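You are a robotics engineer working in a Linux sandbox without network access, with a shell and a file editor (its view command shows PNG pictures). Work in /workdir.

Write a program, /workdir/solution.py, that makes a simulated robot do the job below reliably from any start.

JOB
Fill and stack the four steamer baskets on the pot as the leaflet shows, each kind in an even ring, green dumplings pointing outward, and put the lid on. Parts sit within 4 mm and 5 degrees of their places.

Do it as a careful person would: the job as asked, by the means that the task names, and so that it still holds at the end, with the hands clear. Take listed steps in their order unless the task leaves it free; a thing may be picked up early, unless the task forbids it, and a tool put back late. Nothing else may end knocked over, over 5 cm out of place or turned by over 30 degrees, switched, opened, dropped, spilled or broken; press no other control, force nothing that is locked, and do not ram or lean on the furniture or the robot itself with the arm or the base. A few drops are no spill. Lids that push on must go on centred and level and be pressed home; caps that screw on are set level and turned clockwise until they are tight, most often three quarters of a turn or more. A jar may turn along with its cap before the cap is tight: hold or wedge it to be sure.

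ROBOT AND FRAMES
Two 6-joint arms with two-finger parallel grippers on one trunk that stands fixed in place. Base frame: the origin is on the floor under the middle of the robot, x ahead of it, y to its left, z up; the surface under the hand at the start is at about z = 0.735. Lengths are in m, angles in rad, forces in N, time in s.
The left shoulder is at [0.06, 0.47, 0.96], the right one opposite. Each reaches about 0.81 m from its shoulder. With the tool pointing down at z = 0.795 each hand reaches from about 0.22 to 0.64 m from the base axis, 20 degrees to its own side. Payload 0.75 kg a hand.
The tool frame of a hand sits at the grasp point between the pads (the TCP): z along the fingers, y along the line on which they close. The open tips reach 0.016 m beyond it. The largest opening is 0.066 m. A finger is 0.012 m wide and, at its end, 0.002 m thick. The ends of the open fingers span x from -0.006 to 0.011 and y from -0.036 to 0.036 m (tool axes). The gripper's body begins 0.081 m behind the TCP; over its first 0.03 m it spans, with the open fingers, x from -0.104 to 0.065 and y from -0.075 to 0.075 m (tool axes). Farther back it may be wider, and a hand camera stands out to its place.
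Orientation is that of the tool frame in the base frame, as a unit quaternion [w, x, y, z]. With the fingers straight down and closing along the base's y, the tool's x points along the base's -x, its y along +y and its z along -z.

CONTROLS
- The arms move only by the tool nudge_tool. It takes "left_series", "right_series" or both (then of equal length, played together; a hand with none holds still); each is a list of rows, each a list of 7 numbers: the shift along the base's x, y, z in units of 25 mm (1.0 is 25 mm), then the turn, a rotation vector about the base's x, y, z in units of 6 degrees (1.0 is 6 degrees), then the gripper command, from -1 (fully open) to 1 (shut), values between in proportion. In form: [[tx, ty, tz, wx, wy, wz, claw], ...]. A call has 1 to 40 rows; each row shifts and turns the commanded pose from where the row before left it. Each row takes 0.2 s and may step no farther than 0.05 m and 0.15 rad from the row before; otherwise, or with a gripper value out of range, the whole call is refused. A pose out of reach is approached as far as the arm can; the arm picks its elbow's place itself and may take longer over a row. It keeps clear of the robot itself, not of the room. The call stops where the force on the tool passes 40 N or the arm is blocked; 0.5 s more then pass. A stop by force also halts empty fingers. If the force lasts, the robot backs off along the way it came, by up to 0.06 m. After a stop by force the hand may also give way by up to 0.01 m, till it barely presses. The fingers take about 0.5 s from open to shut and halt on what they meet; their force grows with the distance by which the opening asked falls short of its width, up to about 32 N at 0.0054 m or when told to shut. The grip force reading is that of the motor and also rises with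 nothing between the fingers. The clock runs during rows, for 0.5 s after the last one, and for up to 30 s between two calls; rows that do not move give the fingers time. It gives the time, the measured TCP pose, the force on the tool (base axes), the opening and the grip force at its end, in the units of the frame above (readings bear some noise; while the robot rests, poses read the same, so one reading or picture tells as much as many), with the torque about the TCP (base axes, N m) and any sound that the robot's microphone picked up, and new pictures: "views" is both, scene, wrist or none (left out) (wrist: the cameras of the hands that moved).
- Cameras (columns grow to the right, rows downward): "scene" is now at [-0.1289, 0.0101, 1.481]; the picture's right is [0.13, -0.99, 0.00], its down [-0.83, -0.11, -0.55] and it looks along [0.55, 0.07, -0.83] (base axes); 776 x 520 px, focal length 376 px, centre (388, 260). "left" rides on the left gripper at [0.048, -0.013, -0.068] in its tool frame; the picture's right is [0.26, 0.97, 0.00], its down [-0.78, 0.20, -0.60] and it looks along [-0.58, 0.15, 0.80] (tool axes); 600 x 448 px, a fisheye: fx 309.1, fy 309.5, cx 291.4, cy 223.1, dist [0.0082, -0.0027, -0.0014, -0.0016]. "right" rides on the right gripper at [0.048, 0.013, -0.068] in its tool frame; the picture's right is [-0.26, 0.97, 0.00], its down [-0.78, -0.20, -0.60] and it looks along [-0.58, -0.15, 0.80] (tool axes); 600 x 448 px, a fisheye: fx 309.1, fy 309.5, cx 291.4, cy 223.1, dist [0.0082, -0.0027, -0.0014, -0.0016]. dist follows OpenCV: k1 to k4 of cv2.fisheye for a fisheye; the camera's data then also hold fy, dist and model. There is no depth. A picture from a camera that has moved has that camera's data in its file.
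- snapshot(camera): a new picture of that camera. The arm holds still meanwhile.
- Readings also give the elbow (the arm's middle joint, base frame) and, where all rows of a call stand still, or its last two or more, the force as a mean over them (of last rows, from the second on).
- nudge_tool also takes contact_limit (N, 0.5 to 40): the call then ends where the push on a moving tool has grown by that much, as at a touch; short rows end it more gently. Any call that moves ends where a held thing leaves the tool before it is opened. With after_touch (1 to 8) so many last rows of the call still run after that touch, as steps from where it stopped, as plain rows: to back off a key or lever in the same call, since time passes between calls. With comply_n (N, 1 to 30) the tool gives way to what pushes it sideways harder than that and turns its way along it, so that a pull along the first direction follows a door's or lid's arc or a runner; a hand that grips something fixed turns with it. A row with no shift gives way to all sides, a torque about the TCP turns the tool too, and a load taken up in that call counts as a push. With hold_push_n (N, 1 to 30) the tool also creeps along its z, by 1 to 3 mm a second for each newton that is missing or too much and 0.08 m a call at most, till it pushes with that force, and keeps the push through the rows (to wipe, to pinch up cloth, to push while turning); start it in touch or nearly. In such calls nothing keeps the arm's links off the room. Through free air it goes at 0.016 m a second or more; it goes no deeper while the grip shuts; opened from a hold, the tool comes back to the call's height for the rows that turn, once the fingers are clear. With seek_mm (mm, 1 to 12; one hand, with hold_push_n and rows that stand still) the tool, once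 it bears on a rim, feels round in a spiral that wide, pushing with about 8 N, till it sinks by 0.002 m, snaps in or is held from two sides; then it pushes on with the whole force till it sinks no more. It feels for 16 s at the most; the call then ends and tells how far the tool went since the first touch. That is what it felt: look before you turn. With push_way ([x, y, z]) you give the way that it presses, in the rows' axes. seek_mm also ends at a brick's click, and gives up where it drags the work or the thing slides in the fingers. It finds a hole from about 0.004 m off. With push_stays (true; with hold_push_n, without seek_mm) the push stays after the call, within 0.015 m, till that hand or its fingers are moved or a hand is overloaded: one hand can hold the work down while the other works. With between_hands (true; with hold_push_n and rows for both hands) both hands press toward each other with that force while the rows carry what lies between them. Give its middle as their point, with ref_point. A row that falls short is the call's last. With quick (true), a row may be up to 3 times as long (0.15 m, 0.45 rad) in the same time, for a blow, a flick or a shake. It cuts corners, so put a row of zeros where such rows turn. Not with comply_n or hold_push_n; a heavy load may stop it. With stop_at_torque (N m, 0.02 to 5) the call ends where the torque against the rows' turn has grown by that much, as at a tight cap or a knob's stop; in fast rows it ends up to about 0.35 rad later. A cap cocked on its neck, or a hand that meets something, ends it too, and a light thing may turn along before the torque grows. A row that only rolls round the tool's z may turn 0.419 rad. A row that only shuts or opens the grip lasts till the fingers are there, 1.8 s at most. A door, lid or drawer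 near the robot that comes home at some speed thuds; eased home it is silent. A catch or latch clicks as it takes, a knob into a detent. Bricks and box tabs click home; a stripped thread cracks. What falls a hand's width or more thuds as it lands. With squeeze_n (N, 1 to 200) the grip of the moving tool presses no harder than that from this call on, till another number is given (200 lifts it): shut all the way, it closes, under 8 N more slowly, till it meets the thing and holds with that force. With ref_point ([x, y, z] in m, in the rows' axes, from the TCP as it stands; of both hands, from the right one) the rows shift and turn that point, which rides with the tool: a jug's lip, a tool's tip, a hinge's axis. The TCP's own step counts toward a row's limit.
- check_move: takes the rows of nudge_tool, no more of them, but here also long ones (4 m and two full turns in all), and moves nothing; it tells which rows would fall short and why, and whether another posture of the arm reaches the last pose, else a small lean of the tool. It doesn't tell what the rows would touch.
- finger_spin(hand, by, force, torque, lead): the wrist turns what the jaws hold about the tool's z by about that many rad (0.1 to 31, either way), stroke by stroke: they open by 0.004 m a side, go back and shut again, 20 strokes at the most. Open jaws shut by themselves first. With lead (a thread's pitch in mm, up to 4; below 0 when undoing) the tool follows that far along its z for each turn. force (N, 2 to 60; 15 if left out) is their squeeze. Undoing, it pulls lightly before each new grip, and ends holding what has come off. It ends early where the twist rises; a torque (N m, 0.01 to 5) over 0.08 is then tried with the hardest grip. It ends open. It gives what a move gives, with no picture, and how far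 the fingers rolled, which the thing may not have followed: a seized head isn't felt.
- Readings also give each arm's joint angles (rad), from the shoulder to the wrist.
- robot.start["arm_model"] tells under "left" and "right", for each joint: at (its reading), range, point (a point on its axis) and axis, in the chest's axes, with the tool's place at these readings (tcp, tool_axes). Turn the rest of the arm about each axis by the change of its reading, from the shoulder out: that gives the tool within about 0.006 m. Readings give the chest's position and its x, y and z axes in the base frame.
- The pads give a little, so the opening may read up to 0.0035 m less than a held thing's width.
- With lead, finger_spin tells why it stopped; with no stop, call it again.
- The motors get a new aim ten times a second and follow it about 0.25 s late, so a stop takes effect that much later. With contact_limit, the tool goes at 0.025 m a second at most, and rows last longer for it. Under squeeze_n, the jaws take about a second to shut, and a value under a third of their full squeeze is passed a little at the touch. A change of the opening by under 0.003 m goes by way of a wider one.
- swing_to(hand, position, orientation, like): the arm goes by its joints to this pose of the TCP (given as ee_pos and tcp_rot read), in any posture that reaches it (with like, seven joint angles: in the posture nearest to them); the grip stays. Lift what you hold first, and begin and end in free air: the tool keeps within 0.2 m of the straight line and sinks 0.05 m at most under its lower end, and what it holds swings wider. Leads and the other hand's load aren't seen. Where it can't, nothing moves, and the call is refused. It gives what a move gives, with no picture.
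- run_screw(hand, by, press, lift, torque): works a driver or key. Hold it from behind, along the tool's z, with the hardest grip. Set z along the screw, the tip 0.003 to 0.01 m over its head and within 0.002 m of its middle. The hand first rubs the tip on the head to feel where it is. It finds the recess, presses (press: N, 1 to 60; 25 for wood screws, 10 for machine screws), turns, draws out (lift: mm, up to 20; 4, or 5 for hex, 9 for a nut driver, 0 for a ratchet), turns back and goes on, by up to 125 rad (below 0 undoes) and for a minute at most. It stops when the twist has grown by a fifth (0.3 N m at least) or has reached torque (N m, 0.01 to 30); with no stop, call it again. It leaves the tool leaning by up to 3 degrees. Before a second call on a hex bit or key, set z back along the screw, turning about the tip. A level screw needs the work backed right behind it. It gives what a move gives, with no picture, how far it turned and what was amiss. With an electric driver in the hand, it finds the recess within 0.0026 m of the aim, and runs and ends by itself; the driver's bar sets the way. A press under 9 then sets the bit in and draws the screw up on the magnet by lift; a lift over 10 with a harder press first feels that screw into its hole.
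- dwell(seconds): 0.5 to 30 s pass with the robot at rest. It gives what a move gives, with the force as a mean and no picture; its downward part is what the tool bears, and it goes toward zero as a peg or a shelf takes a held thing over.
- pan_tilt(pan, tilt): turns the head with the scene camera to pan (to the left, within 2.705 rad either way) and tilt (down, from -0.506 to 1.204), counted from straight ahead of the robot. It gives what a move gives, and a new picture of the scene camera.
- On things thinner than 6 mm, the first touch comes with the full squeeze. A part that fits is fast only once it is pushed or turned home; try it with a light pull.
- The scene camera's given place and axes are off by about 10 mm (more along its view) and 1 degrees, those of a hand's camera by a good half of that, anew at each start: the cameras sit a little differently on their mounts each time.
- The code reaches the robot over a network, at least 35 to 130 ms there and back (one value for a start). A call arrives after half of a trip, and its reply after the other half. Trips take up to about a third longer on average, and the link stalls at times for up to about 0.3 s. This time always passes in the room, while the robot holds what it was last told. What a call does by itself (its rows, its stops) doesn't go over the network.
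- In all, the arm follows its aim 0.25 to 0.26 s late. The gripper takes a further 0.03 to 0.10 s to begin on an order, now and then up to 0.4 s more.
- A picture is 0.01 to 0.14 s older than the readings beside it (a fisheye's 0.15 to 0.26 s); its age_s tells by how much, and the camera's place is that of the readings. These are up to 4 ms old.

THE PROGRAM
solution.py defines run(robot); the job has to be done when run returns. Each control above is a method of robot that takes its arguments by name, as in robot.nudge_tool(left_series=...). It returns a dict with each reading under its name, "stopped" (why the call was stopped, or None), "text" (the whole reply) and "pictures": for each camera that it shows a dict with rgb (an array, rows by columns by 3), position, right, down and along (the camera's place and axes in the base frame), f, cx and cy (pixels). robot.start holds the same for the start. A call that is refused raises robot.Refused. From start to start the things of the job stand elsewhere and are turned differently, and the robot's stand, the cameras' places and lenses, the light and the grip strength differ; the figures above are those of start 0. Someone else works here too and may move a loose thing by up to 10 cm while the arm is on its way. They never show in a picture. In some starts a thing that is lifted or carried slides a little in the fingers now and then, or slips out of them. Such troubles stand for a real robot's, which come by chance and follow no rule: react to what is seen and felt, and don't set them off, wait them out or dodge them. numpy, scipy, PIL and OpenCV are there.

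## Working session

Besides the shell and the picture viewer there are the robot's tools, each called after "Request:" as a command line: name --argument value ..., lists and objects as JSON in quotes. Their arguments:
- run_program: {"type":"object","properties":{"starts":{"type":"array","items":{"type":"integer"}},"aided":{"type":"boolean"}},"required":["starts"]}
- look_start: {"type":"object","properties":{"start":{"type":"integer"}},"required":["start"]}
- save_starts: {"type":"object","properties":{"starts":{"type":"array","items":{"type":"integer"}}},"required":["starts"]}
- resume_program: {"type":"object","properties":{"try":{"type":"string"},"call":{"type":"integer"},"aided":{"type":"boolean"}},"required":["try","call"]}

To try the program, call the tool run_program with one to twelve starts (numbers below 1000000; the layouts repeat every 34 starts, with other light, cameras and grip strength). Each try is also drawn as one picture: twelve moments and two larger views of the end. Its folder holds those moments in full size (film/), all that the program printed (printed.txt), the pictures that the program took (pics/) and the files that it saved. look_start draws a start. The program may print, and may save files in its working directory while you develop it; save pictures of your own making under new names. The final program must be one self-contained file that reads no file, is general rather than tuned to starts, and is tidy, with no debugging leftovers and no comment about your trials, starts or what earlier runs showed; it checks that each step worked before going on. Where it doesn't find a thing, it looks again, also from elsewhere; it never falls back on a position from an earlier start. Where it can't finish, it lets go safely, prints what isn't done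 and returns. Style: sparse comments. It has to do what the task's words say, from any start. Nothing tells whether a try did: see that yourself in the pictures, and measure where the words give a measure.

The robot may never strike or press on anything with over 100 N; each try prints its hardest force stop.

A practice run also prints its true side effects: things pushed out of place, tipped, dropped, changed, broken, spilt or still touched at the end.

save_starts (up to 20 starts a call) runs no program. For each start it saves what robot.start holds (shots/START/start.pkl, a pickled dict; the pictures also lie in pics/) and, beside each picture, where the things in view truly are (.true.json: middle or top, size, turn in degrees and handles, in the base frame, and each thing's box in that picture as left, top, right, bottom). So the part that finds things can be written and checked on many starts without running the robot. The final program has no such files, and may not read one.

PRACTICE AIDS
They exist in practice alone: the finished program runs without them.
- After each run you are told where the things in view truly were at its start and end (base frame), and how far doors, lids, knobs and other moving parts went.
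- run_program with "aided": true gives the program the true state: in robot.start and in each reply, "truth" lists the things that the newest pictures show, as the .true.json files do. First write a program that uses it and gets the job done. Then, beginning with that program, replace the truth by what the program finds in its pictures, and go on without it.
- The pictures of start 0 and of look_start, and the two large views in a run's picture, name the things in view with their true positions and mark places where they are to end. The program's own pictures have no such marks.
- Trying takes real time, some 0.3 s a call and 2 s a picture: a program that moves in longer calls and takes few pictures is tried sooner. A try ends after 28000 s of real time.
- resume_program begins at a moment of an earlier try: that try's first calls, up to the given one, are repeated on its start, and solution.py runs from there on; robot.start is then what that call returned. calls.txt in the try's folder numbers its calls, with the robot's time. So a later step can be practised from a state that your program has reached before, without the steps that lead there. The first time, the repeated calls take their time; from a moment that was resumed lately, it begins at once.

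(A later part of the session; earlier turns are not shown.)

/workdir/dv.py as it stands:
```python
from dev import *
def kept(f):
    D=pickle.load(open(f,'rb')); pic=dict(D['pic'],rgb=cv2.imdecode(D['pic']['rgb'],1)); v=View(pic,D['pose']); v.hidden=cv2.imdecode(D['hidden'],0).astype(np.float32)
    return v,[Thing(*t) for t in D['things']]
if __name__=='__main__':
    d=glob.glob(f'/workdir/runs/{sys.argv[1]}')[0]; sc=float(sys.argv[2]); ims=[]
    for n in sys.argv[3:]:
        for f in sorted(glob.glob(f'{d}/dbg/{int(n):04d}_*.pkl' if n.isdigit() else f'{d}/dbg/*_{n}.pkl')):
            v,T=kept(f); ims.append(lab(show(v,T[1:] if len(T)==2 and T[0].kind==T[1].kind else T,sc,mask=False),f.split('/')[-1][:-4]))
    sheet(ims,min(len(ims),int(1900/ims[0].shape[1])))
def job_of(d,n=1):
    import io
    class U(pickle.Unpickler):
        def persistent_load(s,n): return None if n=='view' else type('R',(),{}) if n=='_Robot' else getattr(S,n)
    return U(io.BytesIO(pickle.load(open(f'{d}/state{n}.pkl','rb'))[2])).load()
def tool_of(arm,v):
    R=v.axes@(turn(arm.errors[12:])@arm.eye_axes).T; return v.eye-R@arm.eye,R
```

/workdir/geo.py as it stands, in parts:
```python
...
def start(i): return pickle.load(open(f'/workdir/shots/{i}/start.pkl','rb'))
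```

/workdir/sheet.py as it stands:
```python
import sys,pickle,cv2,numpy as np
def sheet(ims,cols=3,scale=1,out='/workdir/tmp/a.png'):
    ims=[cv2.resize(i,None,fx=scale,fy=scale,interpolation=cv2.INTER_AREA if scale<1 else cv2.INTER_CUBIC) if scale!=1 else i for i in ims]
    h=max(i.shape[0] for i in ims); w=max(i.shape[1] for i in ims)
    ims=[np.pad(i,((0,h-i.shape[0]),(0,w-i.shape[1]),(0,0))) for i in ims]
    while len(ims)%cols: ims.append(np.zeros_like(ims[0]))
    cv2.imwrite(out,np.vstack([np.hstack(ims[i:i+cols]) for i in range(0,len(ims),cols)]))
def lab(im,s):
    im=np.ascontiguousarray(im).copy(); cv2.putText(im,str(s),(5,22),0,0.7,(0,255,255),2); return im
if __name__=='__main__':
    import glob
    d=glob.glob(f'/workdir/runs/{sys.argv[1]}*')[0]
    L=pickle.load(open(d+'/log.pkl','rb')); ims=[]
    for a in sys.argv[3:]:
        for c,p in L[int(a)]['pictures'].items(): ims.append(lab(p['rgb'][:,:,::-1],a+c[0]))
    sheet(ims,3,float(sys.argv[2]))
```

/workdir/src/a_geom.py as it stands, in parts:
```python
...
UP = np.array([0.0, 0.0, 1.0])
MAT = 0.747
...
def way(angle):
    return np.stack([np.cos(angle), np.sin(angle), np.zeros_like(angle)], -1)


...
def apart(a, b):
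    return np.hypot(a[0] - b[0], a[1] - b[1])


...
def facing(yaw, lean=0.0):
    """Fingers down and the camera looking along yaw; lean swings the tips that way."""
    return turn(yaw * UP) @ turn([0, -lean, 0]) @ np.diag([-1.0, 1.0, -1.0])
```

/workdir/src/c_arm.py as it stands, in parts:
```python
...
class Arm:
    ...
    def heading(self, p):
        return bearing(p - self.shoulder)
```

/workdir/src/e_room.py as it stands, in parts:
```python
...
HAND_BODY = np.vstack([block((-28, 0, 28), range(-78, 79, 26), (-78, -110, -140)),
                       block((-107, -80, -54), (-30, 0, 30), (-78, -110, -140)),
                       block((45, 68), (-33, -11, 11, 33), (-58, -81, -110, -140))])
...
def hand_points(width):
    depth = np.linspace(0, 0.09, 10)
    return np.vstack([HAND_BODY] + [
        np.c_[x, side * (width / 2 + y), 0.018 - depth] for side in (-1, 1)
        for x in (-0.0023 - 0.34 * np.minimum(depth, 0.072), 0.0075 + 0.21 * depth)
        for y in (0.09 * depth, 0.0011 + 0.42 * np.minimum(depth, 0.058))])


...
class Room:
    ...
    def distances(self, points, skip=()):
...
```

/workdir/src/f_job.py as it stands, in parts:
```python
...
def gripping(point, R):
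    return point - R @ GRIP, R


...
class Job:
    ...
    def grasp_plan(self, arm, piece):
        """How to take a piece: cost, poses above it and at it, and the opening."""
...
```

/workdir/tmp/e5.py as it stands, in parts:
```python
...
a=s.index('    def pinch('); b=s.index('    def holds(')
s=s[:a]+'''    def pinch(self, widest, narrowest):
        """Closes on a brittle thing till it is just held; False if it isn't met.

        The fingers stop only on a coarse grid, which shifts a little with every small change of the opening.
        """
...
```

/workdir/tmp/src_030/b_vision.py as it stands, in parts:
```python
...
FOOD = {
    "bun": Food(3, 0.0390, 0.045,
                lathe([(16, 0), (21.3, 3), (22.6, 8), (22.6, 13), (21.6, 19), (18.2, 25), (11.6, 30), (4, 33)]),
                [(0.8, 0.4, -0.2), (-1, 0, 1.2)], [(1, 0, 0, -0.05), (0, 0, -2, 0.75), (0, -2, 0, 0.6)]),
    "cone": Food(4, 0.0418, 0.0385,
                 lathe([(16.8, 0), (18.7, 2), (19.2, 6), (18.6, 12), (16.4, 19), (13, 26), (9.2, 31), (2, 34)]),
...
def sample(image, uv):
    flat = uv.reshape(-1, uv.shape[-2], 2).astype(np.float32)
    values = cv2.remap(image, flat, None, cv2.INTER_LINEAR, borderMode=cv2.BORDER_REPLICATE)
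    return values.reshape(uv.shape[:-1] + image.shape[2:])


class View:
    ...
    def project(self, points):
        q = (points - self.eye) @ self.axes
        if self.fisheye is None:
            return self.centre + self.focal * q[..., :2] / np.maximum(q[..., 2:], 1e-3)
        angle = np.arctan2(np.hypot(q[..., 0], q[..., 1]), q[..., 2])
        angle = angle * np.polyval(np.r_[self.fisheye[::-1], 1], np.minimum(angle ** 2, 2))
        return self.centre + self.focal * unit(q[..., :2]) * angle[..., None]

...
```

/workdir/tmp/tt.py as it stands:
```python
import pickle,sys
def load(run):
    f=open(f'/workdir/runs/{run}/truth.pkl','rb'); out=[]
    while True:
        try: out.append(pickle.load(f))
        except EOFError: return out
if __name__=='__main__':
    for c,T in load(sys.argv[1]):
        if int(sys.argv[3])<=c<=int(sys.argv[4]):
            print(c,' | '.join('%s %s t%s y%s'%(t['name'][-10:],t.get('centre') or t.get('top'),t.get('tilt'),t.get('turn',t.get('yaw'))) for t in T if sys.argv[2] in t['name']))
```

```bash
cd /workdir; for s in 24 20 32; do echo "=== $s"; cat runs/034_start$s/printed.txt | cut -c1-160; grep -v "sq ask" runs/034_start$s/trace.txt | cut -c1-170 | grep -n -m1 -B14 -A3 "can't get at"; done
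```

```text
=== 24
move_vessel: the left hand can't get at the lid
move_vessel: the left hand can't get at the lid
move_vessel: the left hand can't get at the lid
move_vessel: the left hand can't get at the lid
move_vessel: the left hand can't get at the lid
FAILED at the basket for the purses GiveUp("the left hand can't get at the lid")
659-  1216 c782   mv l n1 to 389.1 226.9 1004.9 err[1.7 -0.9 1.6] rot0.2 F[1 -2 -2] w35.0 q4,5,6[0.0 1.5 -1.0] calls1 
660-  1216 c782 inspect dumpling
661-  1216 c782   look_down_on basket(389.6 189.7 965.8 y-90.0 t0.0) [24]
662-  1217 c783     mv l n1 to 389.6 209.7 1055.8 err[-1.5 1.0 0.2] rot0.3 F[-4 4 -2] w66.0 q4,5,6[0.0 1.7 -0.9] calls1 
663-  1217 c784     fit v784 basket q0.97 s0.72 d[0.0 -0.3 0.2] t0.3
664-  1217 c784     -> basket(389.6 189.4 966.0 y-90.0 t0.3)
665-  1217 c784   -> 0.1 1.3 -0.3 1.9 | -0.8 2.1 0.1 0.4 | -1.0 -0.7 -0.3 -0.5 | -0.2 0.1 -0.2 -1.5
666-  1217 c784 ==== 8 the basket for the purses
667-  1217 c784 move_vessel lid(593.6 467.9 816.7 y44.8 t0.1) 638.0 291.8 769.0
668-  1217 c784   pick_vessel lid(593.6 467.9 816.7 y44.8 t0.1) 638.0 291.8 769.0 ..
669-  1217 c784     look_down_on lid(593.6 467.9 816.7 y44.8 t0.1)
670-  1221 c785       mv l n1 to 579.5 482.0 906.7 err[2.0 -1.2 -1.0] rot0.2 F[-9 -0 -1] w66.0 q4,5,6[0.0 1.4 -0.8] calls1 
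671-  1221 c786       fit v786 lid q0.87 s0.69 d[0.2 0.2 0.2] t0.2
672-  1221 c786       -> lid(593.8 468.1 816.9 y44.8 t0.2)
673:  1221 c786     EXC Mishap("the left hand can't get at the lid")
674-  1221 c786   EXC Mishap("the left hand can't get at the lid")
675-  1221 c786 recover 
676-  1224 c788   mv l n1 to 581.7 480.9 955.8 err[-0.8 1.7 -4.7] rot0.4 F[3 -0 -3] w66.0 q4,5,6[0.0 1.5 -0.8] calls1 
=== 20
add_piece: the cone isn't where it was
move_vessel: the basket doesn't sit in the basket
add_piece: the right hand can't get at the dumpling
add_piece: the right hand can't get at the dumpling
add_piece: the right hand can't get at the dumpling
add_piece: the right hand can't get at the dumpling
add_piece: the right hand can't get at the dumpling
FAILED at the dumplings GiveUp("the right hand can't get at the dumpling")
672-  1315 c865     -> 2.4 0.5 22.6 rot[-0.0 -0.5 -0.4] was 1.8 -0.0 23.9
673-  1315 c865   fit v865 basket q0.92 s0.61 d[-0.5 -0.0 -0.3] t0.4
674-  1320 c868   mv l n2 to 456.7 360.4 946.7 err[0.2 -0.1 -0.5] rot0.2 F[-5 1 -1] w26.2 q4,5,6[0.0 1.2 -2.9] calls3 
675-  1320 c868   let_go l 0.035
676-  1323 c870   mv l n1 to 456.7 360.4 1005.7 err[1.1 1.5 1.0] rot0.4 F[2 -0 -4] w35.0 q4,5,6[0.0 1.4 -2.9] calls1 
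677-  1323 c870 inspect dumpling
678-  1323 c870   look_down_on basket(419.7 360.2 966.4 y-90.4 t0.2) [24]
679-  1325 c871     mv l n1 to 439.1 365.3 1056.4 err[0.3 -0.8 0.6] rot0.1 F[-0 1 -3] w66.0 q4,5,6[0.1 1.6 -2.6] calls1 
680-  1325 c872     fit v872 basket q0.98 s0.83 d[-0.1 -0.4 0.3] t0.4
681-  1325 c872     -> basket(419.7 359.8 966.7 y-90.4 t0.4)
682-  1325 c872   -> 1.0 1.1 0.1 0.8 | -0.8 0.1 -0.6 -0.6 | -0.3 0.5 0.1 -0.2
683-  1325 c873 note_food [v873]
684-  1325 c873   -> bun1 cone0 dumpling1 purse4
685-  1325 c873 pick r dumpling(626.6 3.3 747.0 y41.0 t0.0)
686:  1325 c873   EXC Mishap("the right hand can't get at the dumpling")
687-  1325 c873 recover 
688-  1328 c875   mv l n1 to 439.7 364.4 1107.4 err[-0.7 -0.1 -0.8] rot0.3 F[-5 2 -5] w66.0 q4,5,6[0.0 1.7 -2.6] calls1 
689-  1335 c877   mv l n1 to 330.0 510.0 1100.0 err[-1.7 -1.7 2.6] rot0.4 F[4 0 2] w66.0 q4,5,6[0.1 1.7 -0.1] calls1 
=== 32
move_vessel: the basket isn't where it was
add_piece: the cone has left the right hand
add_piece: the cone has left the right hand
add_piece: the cone has left the right hand
add_piece: the cone has left the left hand
add_piece: the right hand can't get at the purse
add_piece: the right hand can't get at the purse
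add_piece: the right hand can't get at the purse
add_piece: the right hand can't get at the purse
add_piece: the right hand can't get at the purse
FAILED at the purses GiveUp("the right hand can't get at the purse")
991-  1912 c1229     -> 3.5 0.1 23.1 rot[-0.1 0.3 -0.0] was 3.5 -0.0 23.8
992-  1912 c1229   fit v1229 basket q0.93 s0.62 d[-1.4 -0.5 -0.3] t0.1
993-  1918 c1233   mv l n2 to 418.3 270.2 995.0 err[-0.2 0.3 0.2] rot0.4 F[5 -2 1] w32.4 q4,5,6[-0.0 1.5 -2.7] calls4 0.7 0.3 0.3 0.2
994-  1918 c1233   let_go l 0.041
995-  1921 c1235   mv l n1 to 418.3 270.2 1054.0 err[-1.9 -0.9 -9.3] rot1.4 F[-2 1 -4] w41.6 q4,5,6[-0.0 1.6 -2.7] calls1 
996-  1921 c1235 inspect purse
997-  1921 c1235   look_down_on basket(379.9 272.3 1014.1 y-93.2 t0.3) [24]
998-  1923 c1236     mv l n1 to 399.9 272.3 1104.1 err[-1.2 2.1 9.8] rot1.5 F[2 -1 -3] w66.0 q4,5,6[-0.0 1.8 -2.6] calls1 
999-  1923 c1237     fit v1237 basket q0.98 s0.85 d[-0.3 -0.2 0.1] t0.4
1000-  1923 c1237     -> basket(379.6 272.1 1014.2 y-93.2 t0.4)
1001-  1923 c1237   -> -0.2 -0.5 -0.0 3.5 | 0.6 -0.1 0.2 -0.2 | 0.6 1.2 0.1 0.1
1002-  1923 c1238 note_food [v1238]
1003-  1923 c1238   -> bun0 cone0 dumpling0 purse1
1004-  1923 c1238 pick r purse(679.8 148.6 747.0 y0.0 t0.0)
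1005:  1923 c1238   EXC Mishap("the right hand can't get at the purse")
1006-  1923 c1238 recover 
1007-  1932 c1241   mv l n1 to 330.0 510.0 1100.0 err[-0.7 -0.7 3.1] rot0.9 F[2 1 0] w66.0 q4,5,6[-0.0 1.7 -0.1] calls1 
1008-  1932 c1241 inspect purse
```

```bash
cd /workdir; cat > tmp/mv.py <<'E'
# things that jumped while no hand was near
import sys,glob,numpy as np
sys.path.insert(0,'/workdir/tmp')
from tt import load
for d in sorted(glob.glob('/workdir/runs/'+sys.argv[1])):
    L=load(d.split('/')[-1]); print(d.split('/')[-1], len(L))
    for c,T in L:
        far=[(t['name'][-8:],tuple(np.round(np.array(t['centre'][:2])*1000).astype(int))) for t in T if 'frozen' in t['name'] and t['centre'][2]<0.78 and t['centre'][0]>0.6]
        s=str([(a,int(b[0]),int(b[1])) for a,b in far])
        if far and s!=globals().get('last'): print('  ',c,s); last=s
E
python3 tmp/mv.py '034_start32' | head -12;  python3 tmp/mv.py '034_start20' | head -12; python3 -c "
import json
T=json.load(open('/workdir/shots/0/pics/000_scene.true.json')); print(type(T)); print(T[0] if isinstance(T,list) else T.keys())"
```

```text
034_start32 1262
   1 [('orn cone', 606, -142), ('dumpling', 611, -304)]
   271 [('orn cone', 606, -142), ('dumpling', 611, -304), ('ce purse', 673, 158)]
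   281 [('orn cone', 606, -142), ('dumpling', 611, -304)]
   308 [('orn cone', 606, -142), ('dumpling', 611, -304), ('ce purse', 673, 158)]
   398 [('orn cone', 606, -142), ('dumpling', 611, -304)]
   578 [('orn cone', 606, -142), ('dumpling', 611, -304), ('ce purse', 673, 158)]
   603 [('orn cone', 606, -142), ('dumpling', 611, -304)]
   614 [('orn cone', 606, -142), ('dumpling', 611, -304), ('ce purse', 673, 158)]
   690 [('orn cone', 606, -142), ('dumpling', 611, -304)]
   782 [('orn cone', 606, -142), ('dumpling', 611, -304), ('ce purse', 673, 158)]
   858 [('orn cone', 606, -142), ('dumpling', 611, -304)]
034_start20 901
   1 [('dumpling', 629, -2)]
   256 [('dumpling', 629, -2), ('ce purse', 659, -64), ('ce purse', 652, -118)]
   277 [('dumpling', 629, -2)]
   318 [('dumpling', 629, -2), ('ce purse', 659, -64), ('ce purse', 652, -118)]
   361 [('dumpling', 629, -2)]
   457 [('dumpling', 629, -2), ('ce purse', 659, -64), ('ce purse', 652, -118)]
   552 [('dumpling', 629, -2)]
   579 [('dumpling', 629, -2), ('ce purse', 659, -64), ('ce purse', 652, -118)]
   585 [('dumpling', 629, -2)]
   649 [('dumpling', 629, -2), ('ce purse', 659, -64), ('ce purse', 652, -118)]
   710 [('dumpling', 629, -2)]
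<class 'dict'>
dict_keys(['time_s', 'things'])
```

```bash
cd /workdir; cat > tmp/lay.py <<'E'
import json,glob,numpy as np,sys
sys.path.insert(0,'/workdir/tmp')
from tt import load
def layout(s):
    out=[]
    def add(t):
        c=t.get('centre')
        if c is None: return
        k='pot' if 'pot' in t['name'] else 'lid' if 'lid' in t['name'] else 'basket' if 'basket' in t['name'] else next((k for k in('bun','cone','dumpling','purse') if k in t['name']),None)
        if k and not any(o['k']==k and np.hypot(o['c'][0]-c[0],o['c'][1]-c[1])<0.02 for o in out): out.append(dict(k=k,c=c,yaw=t.get('yaw',0),tilt=t.get('tilt',0),z=t.get('foot_top_z')))
    for f in glob.glob(f'/workdir/shots/{s}/pics/*.true.json'):
        for t in json.load(open(f))['things']: add(t)
    for d in glob.glob(f'/workdir/runs/*_start{s}')+glob.glob(f'/workdir/runs/*_start{s+34}'):
        if int(d.split('/')[-1][:3]) in (31,32,33,35): continue
        try: L=load(d.split('/')[-1])
        except Exception: continue
        if L and L[0][0]<3:
            for c,T in L:
                if c<32:
                    for t in T: add(t)
    return out
if __name__=='__main__':
    for s in range(34):
        o=layout(s); F=[t for t in o if t['k'] in('bun','cone','dumpling','purse')]
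        far=[(t['k'][:4],int(t['c'][0]*1000),int(t['c'][1]*1000),int(1000*np.hypot(t['c'][0]-.06,t['c'][1]+.47))) for t in F if np.hypot(t['c'][0]-.06,t['c'][1]+.47)>0.64]
        print(s,len(F),[(int(t['c'][0]*1000),int(t['c'][1]*1000)) for t in o if t['k']=='lid'],far)
E
python3 tmp/lay.py
```

```text
0 11 [] []
1 11 [] []
2 11 [] [('dump', 517, -20, 641), ('dump', 594, -35, 688)]
3 11 [] [('dump', 586, -38, 680)]
4 11 [] [('dump', 583, -72, 657)]
5 11 [] []
6 11 [] [('dump', 605, -73, 674)]
7 11 [] [('purs', 566, -19, 677)]
8 11 [] []
9 11 [] []
10 11 [] []
11 11 [] []
12 11 [] []
13 11 [] []
14 11 [] []
15 11 [] []
16 11 [] []
17 11 [] []
18 11 [] []
19 11 [] []
20 11 [] [('dump', 550, 15, 689), ('dump', 629, -2, 736)]
21 11 [] []
22 11 [] []
23 11 [] []
24 11 [] []
25 11 [] []
26 11 [] []
27 11 [] []
28 11 [] []
29 11 [] []
30 11 [] []
31 11 [] []
32 11 [] []
33 11 [] []
```

```bash
cd /workdir; python3 - <<'E'
import cv2,glob,numpy as np
ims=[]
for s in (20,32):
    f=sorted(glob.glob(f'runs/034_start{s}/film/*.png'))[-1]; im=cv2.imread(f); print(im.shape); ims.append(cv2.resize(im[100:400,150:700],None,fx=1.7,fy=1.7))
cv2.imwrite('tmp/a.png',np.hstack(ims))
E
```

```text
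(400, 640, 3)
(400, 640, 3)
```

View /workdir/tmp/a.png

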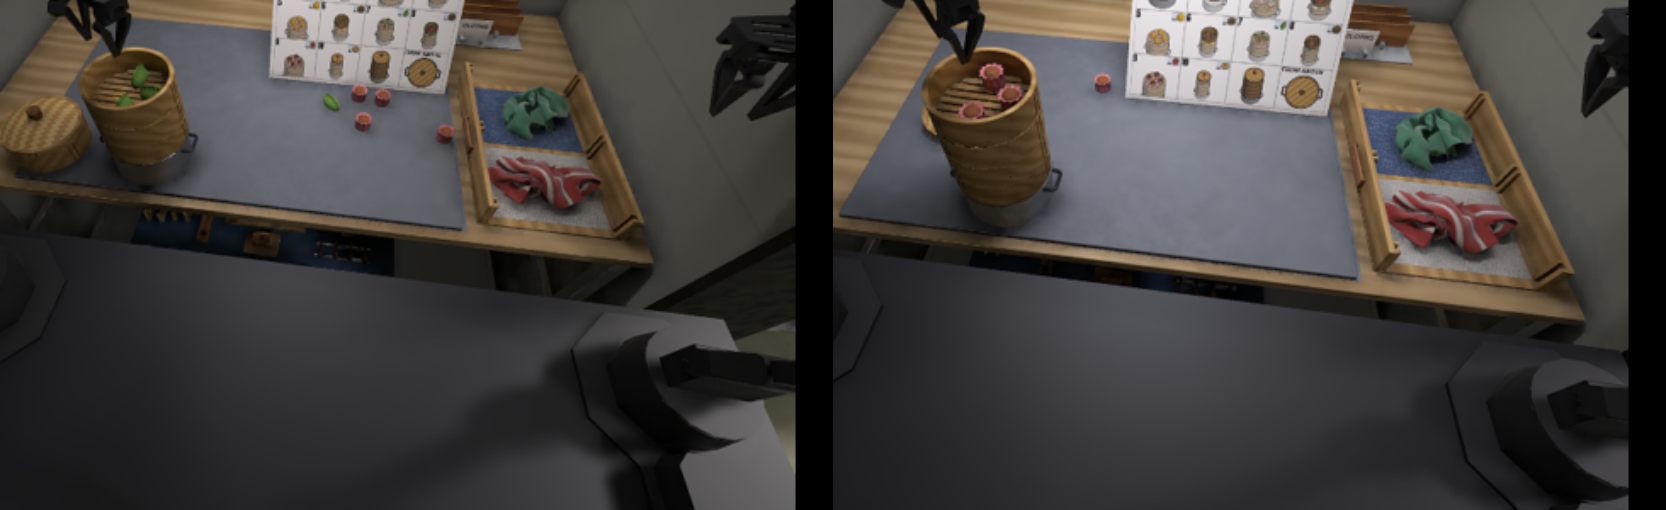

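```bash
cd /workdir; cat dev.py; grep -h -m1 -A1 note_food runs/034_start32/trace.txt; for s in $(seq 0 33); do echo -n "$s:$(ls -d runs/*_start$s runs/*_start$((s+34)) 2>/dev/null| wc -l) "; done; echo; ls runs/*/state1.pkl | sed 's/.*_start//; s/\/.*//' | sort -n | uniq | tr '\n' ' '
```

```text
import pickle,sys,types,glob,time
import numpy as np, cv2
from sheet import sheet,lab
np.set_printoptions(precision=4, suppress=True, linewidth=200)
_src=''.join(open(f).read() for f in sorted(glob.glob('/workdir/src/[a-s]_*.py')))
S=types.ModuleType('S'); sys.modules['S']=S; exec(compile(_src,'S','exec'),S.__dict__)
globals().update({k:v for k,v in S.__dict__.items() if not k.startswith('__')})
STARTS=(0,4,9,16,20,24,27)
def load(s,run='010'):
    D=pickle.load(open(f'/workdir/runs/{run}_start{s}/log.pkl','rb')); r=types.SimpleNamespace(start=D['start'])
    return {a:S.Arm(r,a) for a in ('left','right')},[l for l in D['log'] if 'pic' in l]
def show(v,things=(),scale=1,pts=(),mask=True,gamma=0.7):
    im=(255*(v.rgb[:,:,::-1]/255.)**gamma).astype(np.uint8)
    if mask: im[v.hidden>0.5,0]=120
    im=cv2.resize(im,None,fx=scale,fy=scale,interpolation=cv2.INTER_CUBIC)
    for i,P in enumerate([v.project(t.outline(v.eye,True)[0]) for t in things]+list(pts)):
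        c=[(255,0,255),(255,255,0),(0,0,255),(0,255,0)][i%4]
        for p in P:
            if np.all(np.abs(p)<3000): cv2.circle(im,(int(round(((p[0]+.5)*scale-.5)*4)),int(round(((p[1]+.5)*scale-.5)*4))),3,c,-1,cv2.LINE_AA,2)
    return im
NAME={'frozen white bun':'bun','frozen yellow corn cone':'cone','frozen green dumpling':'dumpling','frozen pink rice purse':'purse','bamboo steamer basket':'basket','steamer pot':'pot'}
def truths(L):
    out=[]
    for l in L:
        for t in l.get('truth') or []:
            k=NAME.get(t['name'],'lid' if 'lid' in t['name'] else t['name']); c=t.get('centre') or t.get('top')
            p=np.array([c[0],c[1],t['foot_top_z'][0 if k in S.FOOD else 1]])
            if not any(u.kind==k and S.apart(u.p,p)<0.005 for u in out): out.append(S.Thing(k,p,S.turn(np.radians(t.get('yaw',0))*S.UP))); out[-1].raw=t
    return out
def calibrated(s,run='010',verbose=False):
    A,P=load(s,run); H=S.Head(None); pic=P[0]['pic']
    shots=[S.Shot(H,pic,(np.array(pic['position']),S.camera_axes(pic)))]+[S.Shot(A[l['side']],l['pic'],l['q'],l['width']) for l in P[1:]]
    for a,arm in A.items(): arm.eye,arm.eye_axes,_=S.locate_eye([x.picture for x in shots if x.source is arm],arm.eye,arm.eye_axes,0.066)
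    v=H.view(shots[0]); G=S.GRID
    al=(G[...,0]>0.25)&(G[...,0]<0.72)&(G[...,1]>-0.45)&(G[...,1]<0.05)
    al=S.find_field(v,S.find_vessels([v],'lid')[:1][0],S.find_vessels([v],'pot')[0]).cells&(G[...,1]<0.1)
    def detect(v): return S.find_vessels([v],'basket')[:4]+S.find_vessels([v],'lid')[:1]+[f for k in ('cone','dumpling','purse') for f in S.find_food(v,k,al)]
    marks=detect(v); n=S.calibrate([x for x,l in zip(shots,P) if l['tag'] in('scene','cal')],marks,detect)
    if verbose: print(s,len(marks),list(n.values()),end=' ')
    return A,H,shots,marks,P
    84 c32   note_food [v4]
    84 c32     -> bun3 cone4 dumpling4 purse3
0:27 1:5 2:6 3:4 4:10 5:1 6:3 7:0 8:0 9:9 10:0 11:3 12:1 13:5 14:0 15:0 16:4 17:0 18:0 19:0 20:7 21:0 22:0 23:0 24:8 25:0 26:0 27:4 28:0 29:2 30:0 31:0 32:5 33:1 
0 1 2 3 4 6 9 11 13 16 20 24 27 29 32 
```

```bash
cd /workdir; cat > tmp/top.py <<'E'
import sys; sys.path.insert(0,'/workdir')
from dev import *
ims=[]
for s in range(34):
    st=pickle.load(open(f'/workdir/shots/{s}/start.pkl','rb')); v=View(st['pictures']['scene'])
    X,Y=np.meshgrid(np.arange(0.85,0.24,-0.0035),np.arange(0.72,-0.5,-0.0039),indexing='ij')
    im=sample(v.rgb,v.project(np.stack([X,Y,0.76+0*X],-1)))
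    ims.append(lab((255*(im[:,:,::-1]/255.)**0.7).astype(np.uint8).copy(),str(s)))
sheet(ims,6)
E
python3 tmp/top.py
```

```text
(no output)
```

View /workdir/tmp/a.png

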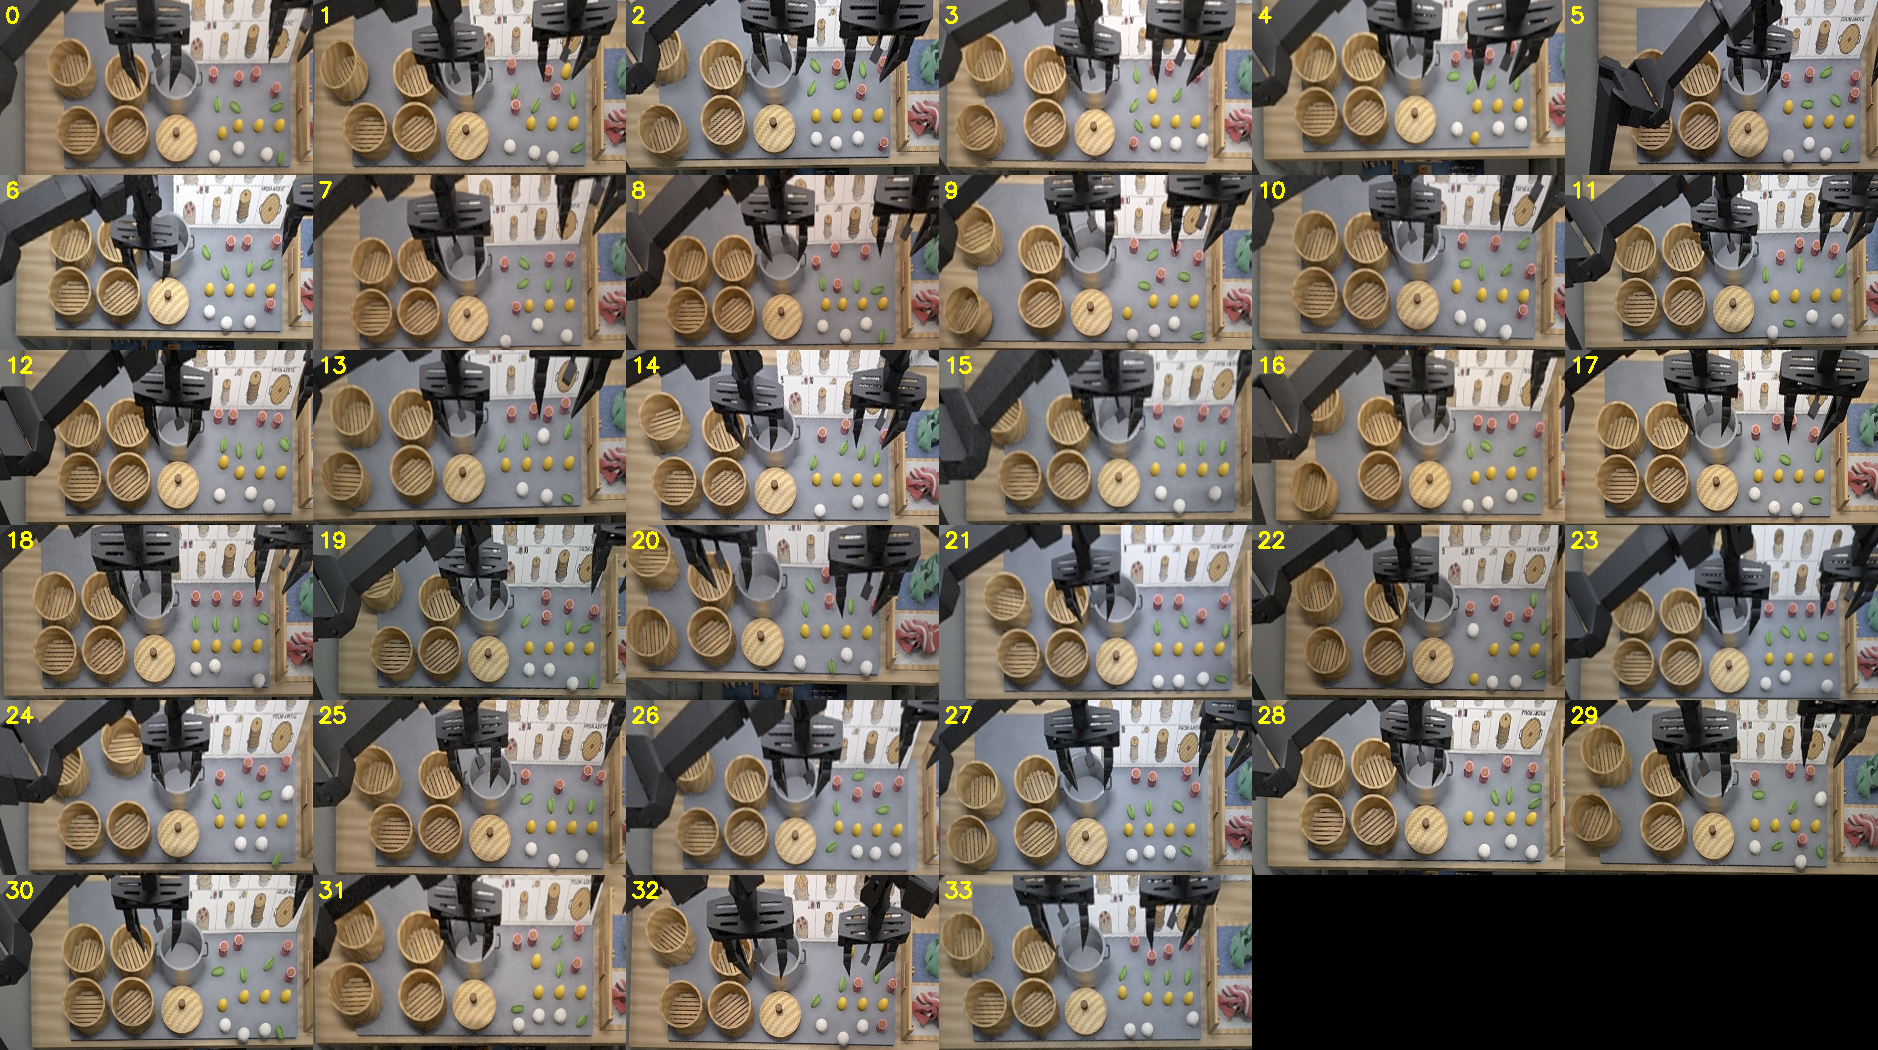

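```bash
cd /workdir; cat > tmp/far.py <<'E'
import sys; sys.path.insert(0,'/workdir')
from dv import *
job=job_of('runs/034_start20',7); r=job.right
print(r.limits, job.room.field, r.shoulder, r.errors[6:9])
P=[t for t in job.room.things if t.kind in FOOD]
for t in P: print(t.kind,t.p,round(np.degrees(t.yaw)),round(apart(t.p,r.shoulder),3), (lambda p:p and round(p[0],2))(job.grasp_plan(r,t)))
t=max(P,key=lambda t:apart(t.p,r.shoulder))
yaw=r.heading(t.p)
for lean in np.arange(0.7,1.2,0.05):
    pose=gripping(t.p+(0.012+0.004*np.sin(lean))*UP,facing(yaw,lean)); above=pose[0]+0.056*UP-0.02*np.sin(lean)*way(yaw),pose[1]
    W=[np.linalg.norm(p-0.2*R[:,2]-r.shoulder-r.errors[6:9]) for p,R in (pose,above)]
    pts=pose[0]+hand_points(0.047)@pose[1].T; d=job.room.distances(pts,[t])
    print(round(lean,2),np.round(W,3),d.min().round(4),hand_points(0.047)[d.argmin()])
E
python3 tmp/far.py
```

```text
[[-3.0543  3.0543]
 [-1.8151  1.2217]
 [ 0.0349  3.1067]
 [-3.0543  3.0543]
 [-1.8326  2.1991]
 [-3.0543  3.0543]] Field(front=np.float64(0.33250000000000013), back=np.float64(0.7050000000000005), right=np.float64(-0.2800000000000068), left=np.float64(0.17749999999998345)) [ 0.06   -0.4702  0.9599] [-0.0012 -0.0016  0.0016]
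bun [0.8754 0.1628 0.747 ] 0 1.032 None
dumpling [ 0.3516 -0.0866  0.747 ] 10 0.482 0.0
dumpling [ 0.5621 -0.159   0.747 ] 0 0.591 0.3
dumpling [0.6268 0.0032 0.747 ] 42 0.738 None
dumpling [0.5473 0.0194 0.747 ] 8 0.691 2.47
purse [ 0.6532 -0.1134  0.747 ] 0 0.692 1.8
purse [ 0.5602 -0.2499  0.747 ] 0 0.547 0.0
purse [ 0.5703 -0.072   0.7471] 0 0.647 1.05
purse [ 0.6592 -0.0591  0.747 ] 0 0.727 None
0.7 [0.901 0.888] -0.1101 [ 0.    -0.078 -0.078]
0.75 [0.894 0.879] -0.1122 [ 0.    -0.078 -0.078]
0.8 [0.887 0.871] -0.1115 [ 0.    -0.078 -0.078]
0.85 [0.88  0.863] -0.1109 [ 0.    -0.078 -0.078]
0.9 [0.874 0.855] -0.1104 [ 0.    -0.078 -0.078]
0.95 [0.868 0.849] -0.1101 [ 0.    -0.078 -0.078]
1.0 [0.863 0.842] -0.1108 [ 0.028 -0.078 -0.078]
1.05 [0.858 0.837] -0.1121 [ 0.028 -0.078 -0.078]
1.1 [0.854 0.831] -0.1135 [ 0.028 -0.078 -0.078]
1.15 [0.851 0.827] -0.1151 [ 0.028 -0.078 -0.078]
```

```bash
cd /workdir; cat > tmp/far.py <<'E'
import sys; sys.path.insert(0,'/workdir')
from dv import *
job=job_of('runs/034_start20',7); r=job.right
P=[t for t in job.room.things if t.kind in FOOD]
for t in (P[3],P[8]):
  yaw=r.heading(t.p); print(t.kind)
  for lean in np.arange(0.75,1.15,0.05):
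    pose=gripping(t.p+(0.012+0.004*np.sin(lean))*UP,facing(yaw,lean)); above=pose[0]+0.056*UP-0.02*np.sin(lean)*way(yaw),pose[1]
    W=[np.linalg.norm(p-0.2*R[:,2]-r.shoulder-r.errors[6:9]) for p,R in (pose,above)]
    H=hand_points(0.047); pts=pose[0]+H@pose[1].T; d=job.room.distances(pts,[t]); 
    print(round(lean,2),np.round(W,3),d.min().round(4),H[d.argmin()],'lowest',(pts[:,2]-MAT).min().round(4),H[pts[:,2].argmin()], 'cam',(pts[:len(HAND_BODY),2]-MAT).min().round(4))
E
python3 tmp/far.py
```

```text
dumpling
0.75 [0.6   0.585] -0.0065 [ 0.068 -0.011 -0.058] lowest 0.0051 [ 0.0075 -0.0235  0.018 ] cam 0.0194
0.8 [0.593 0.577] -0.0065 [ 0.068 -0.011 -0.058] lowest 0.0053 [ 0.0075 -0.0235  0.018 ] cam 0.0149
0.85 [0.587 0.569] -0.0065 [ 0.068 -0.011 -0.058] lowest 0.0055 [ 0.0075 -0.0235  0.018 ] cam 0.0103
0.9 [0.581 0.562] -0.0066 [ 0.068 -0.011 -0.058] lowest 0.0057 [ 0.068 -0.033 -0.058] cam 0.0057
0.95 [0.576 0.555] -0.0068 [ 0.068 -0.011 -0.058] lowest 0.0011 [ 0.068 -0.033 -0.058] cam 0.0011
1.0 [0.571 0.549] -0.0069 [ 0.068 -0.011 -0.058] lowest -0.0035 [ 0.068 -0.033 -0.058] cam -0.0035
1.05 [0.567 0.543] -0.007 [ 0.068 -0.011 -0.058] lowest -0.008 [ 0.068 -0.033 -0.058] cam -0.008
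1.1 [0.563 0.538] -0.0069 [ 0.068 -0.011 -0.058] lowest -0.0125 [ 0.068 -0.033 -0.058] cam -0.0125
purse
0.75 [0.589 0.573] -0.0048 [ 0.0138 -0.0372 -0.012 ] lowest 0.0051 [ 0.0075 -0.0235  0.018 ] cam 0.0195
0.8 [0.582 0.565] -0.0051 [ 0.0138 -0.0372 -0.012 ] lowest 0.0053 [ 0.0075 -0.0235  0.018 ] cam 0.0149
0.85 [0.575 0.557] -0.0054 [ 0.0138 -0.0372 -0.012 ] lowest 0.0056 [ 0.0075 -0.0235  0.018 ] cam 0.0103
0.9 [0.569 0.55 ] -0.0073 [ 0.045  0.033 -0.058] lowest 0.0057 [ 0.068 -0.033 -0.058] cam 0.0057
0.95 [0.564 0.543] -0.0108 [ 0.045  0.033 -0.058] lowest 0.0011 [ 0.068 -0.033 -0.058] cam 0.0011
1.0 [0.559 0.537] -0.0108 [ 0.045  0.033 -0.058] lowest -0.0034 [ 0.068 -0.033 -0.058] cam -0.0034
1.05 [0.555 0.531] -0.0117 [ 0.0159 -0.0414 -0.022 ] lowest -0.008 [ 0.068 -0.033 -0.058] cam -0.008
1.1 [0.552 0.526] -0.0134 [ 0.0159 -0.0414 -0.022 ] lowest -0.0124 [ 0.068 -0.033 -0.058] cam -0.0124
```

```bash
cd /workdir; cat runs/034_start6/printed.txt | cut -c1-140; grep -v "sq ask" runs/034_start6/trace.txt | cut -c1-150 | grep -n -m1 -B48 -A1 "no room"
```

```text
add_piece: the cone isn't where it was
add_piece: the cone has left the right hand
add_piece: the cone has left the left hand
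add_piece: there is no room to put the cone down
add_piece: there is no room to put the cone down
FAILED at the cones GiveUp('there is no room to put the cone down')
383-   639 c399   mv r n1 to 477.3 -321.2 778.7 err[-2.0 -0.8 -2.1] rot0.6 F[4 1 -4] w38.9 q4,5,6[-0.0 0.9 0.4] calls1 
384-   641 c400   mv r n1 to 477.3 -321.2 822.7 err[3.3 1.4 3.0] rot0.4 F[4 1 -3] w38.9 q4,5,6[-0.0 1.0 0.4] calls1 
385-   642 c401 put_down r
386-   645 c402   mv r n1 to 381.6 1.0 817.5 err[-2.4 -1.8 -3.7] rot0.3 F[-6 -9 -0] w38.9 q4,5,6[-0.0 1.3 0.5] calls1 
387-   647 c403   mv r n1 to 381.6 1.0 767.5 err[0.8 1.3 1.1] rot0.4 F[-1 -0 2] w38.9 q4,5,6[-0.0 1.3 0.5] calls1 
388-   647 c403   let_go r 0.055
389-   649 c405   mv r n1 to 381.6 1.0 817.5 err[-0.0 -2.8 -3.5] rot0.9 F[0 -0 -3] w54.8 q4,5,6[-0.0 1.4 0.5] calls1 
390-   654 c406 mv r n1 to 330.0 -480.0 1100.0 err[-0.1 1.5 9.9] rot1.5 F[-0 -0 -3] w54.8 q4,5,6[-0.0 1.7 0.0] calls1 
391-   654 c406 pick l cone(381.0 1.4 747.0 y30.2 t0.0)
392-   658 c407   mv l n3 to 381.5 -0.5 822.7 err[0.1 0.0 -1.5] rot0.3 F[-5 9 1] w58.1 q4,5,6[0.0 1.4 -0.3] calls1 
393-   658 c408   fit v408 cone q0.97 s1.00 d[-0.5 1.9 -0.1] t0.0
394-   663 c412   mv l n2 to 380.9 1.3 766.6 err[0.2 -0.7 -1.1] rot0.7 F[-1 2 -0] w58.1 q4,5,6[0.0 1.2 -0.3] calls4 -1.2 -1.2 -1.2 -1.1
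395-   663 c412   take l cone(380.4 3.3 746.9 y-75.0 t0.0)
396-   697 c441     -> width 38.6 force 0.2
397-   699 c442   mv l n1 to 380.9 1.3 778.6 err[-0.4 0.6 -4.3] rot0.5 F[2 -4 -4] w38.3 q4,5,6[0.0 1.2 -0.3] calls1 
398-   700 c443   mv l n1 to 380.9 1.3 822.6 err[0.4 -0.6 -1.3] rot0.3 F[1 -3 -3] w38.3 q4,5,6[0.0 1.3 -0.3] calls1 
399-   701 c445   check_hold l v445
400-   701 c445     fit v445 cone q0.05 s0.77 d[-1.1 3.9 -0.5] t0.8
401-   701 c445     -> 2.5 -1.7 73.4 rot[-0.6 -5.3 -0.0] was 3.4 -0.0 18.6
402-   701 c445 place cone
403-   709 c446   mv l n3 to 419.3 202.2 1007.6 err[1.8 1.1 6.7] rot1.0 F[7 -6 2] w38.3 q4,5,6[0.1 1.5 2.2] calls1 
404-   709 c447   check_hold l v447
405-   709 c447     fit v447 cone q0.00 s1.00 d[0.0 0.1 0.0] t1.0
406-   709 c447     -> 2.5 -1.7 73.4 rot[-0.6 -5.3 -0.0] was 3.4 -0.0 18.6
407-   710 c449   check_hold l v449
408-   710 c449     fit v449 cone q0.01 s1.00 d[-0.0 0.6 -0.0] t1.2
409-   710 c449     -> 2.5 -1.7 73.4 rot[-0.6 -5.3 -0.0] was 3.4 -0.0 18.6
410-   710 c449   EXC Mishap('the cone has left the left hand')
411-   710 c449 recover 
412-   713 c451   mv l n1 to 421.0 203.4 1064.3 err[0.3 -0.2 2.4] rot0.3 F[-6 5 -3] w38.3 q4,5,6[0.1 1.6 2.2] calls1 
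413-   719 c453   mv l n1 to 330.0 510.0 1100.0 err[0.5 0.5 7.1] rot1.4 F[5 -0 1] w38.3 q4,5,6[0.0 1.7 -0.1] calls1 
414-   719 c453 inspect cone
415-   719 c453   look_down_on basket(421.2 235.0 918.0 y-90.5 t0.2) [24]
416-   722 c454     mv l n1 to 407.1 249.1 1008.0 err[1.1 -1.5 -7.4] rot1.2 F[-2 1 0] w66.0 q4,5,6[0.0 1.4 -0.2] calls1 
417-   722 c455     fit v455 basket q0.85 s0.79 d[0.4 -0.3 0.0] t0.1
418-   722 c455     -> basket(421.6 234.7 918.0 y-90.5 t0.1)
419-   722 c455   -> 
420-   722 c456 note_food [v456]
421-   722 c456   -> bun0 cone4 dumpling4 purse4
422-   722 c456 pick r cone(471.3 -242.9 746.9 y0.0 t0.0)
423-   726 c457   mv r n1 to 473.0 -241.9 822.6 err[2.6 -0.8 -11.1] rot1.2 F[-6 -4 0] w58.7 q4,5,6[-0.0 1.1 0.0] calls1 
424-   726 c458   fit v458 cone q1.00 s1.00 d[1.0 -1.6 0.0] t0.0
425-   730 c460   mv r n2 to 474.0 -243.5 766.7 err[-0.1 -0.3 0.5] rot0.2 F[-2 -1 -0] w58.7 q4,5,6[-0.0 0.9 0.0] calls2 
426-   730 c460   take r cone(472.3 -244.5 747.0 y30.0 t0.0)
427-   782 c503     -> width 38.3 force 0.9
428-   784 c504   mv r n1 to 474.0 -243.5 778.7 err[-1.1 0.2 -2.9] rot0.2 F[6 4 -4] w38.3 q4,5,6[-0.0 0.9 0.0] calls1 
429-   785 c505   mv r n1 to 474.0 -243.5 822.7 err[1.1 1.0 0.2] rot0.4 F[0 1 -5] w38.3 q4,5,6[-0.0 1.1 0.0] calls1 
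430-   786 c506 put_down r
431:   786 c506   EXC Mishap('there is no room to put the cone down')
432-   786 c506 recover 
```

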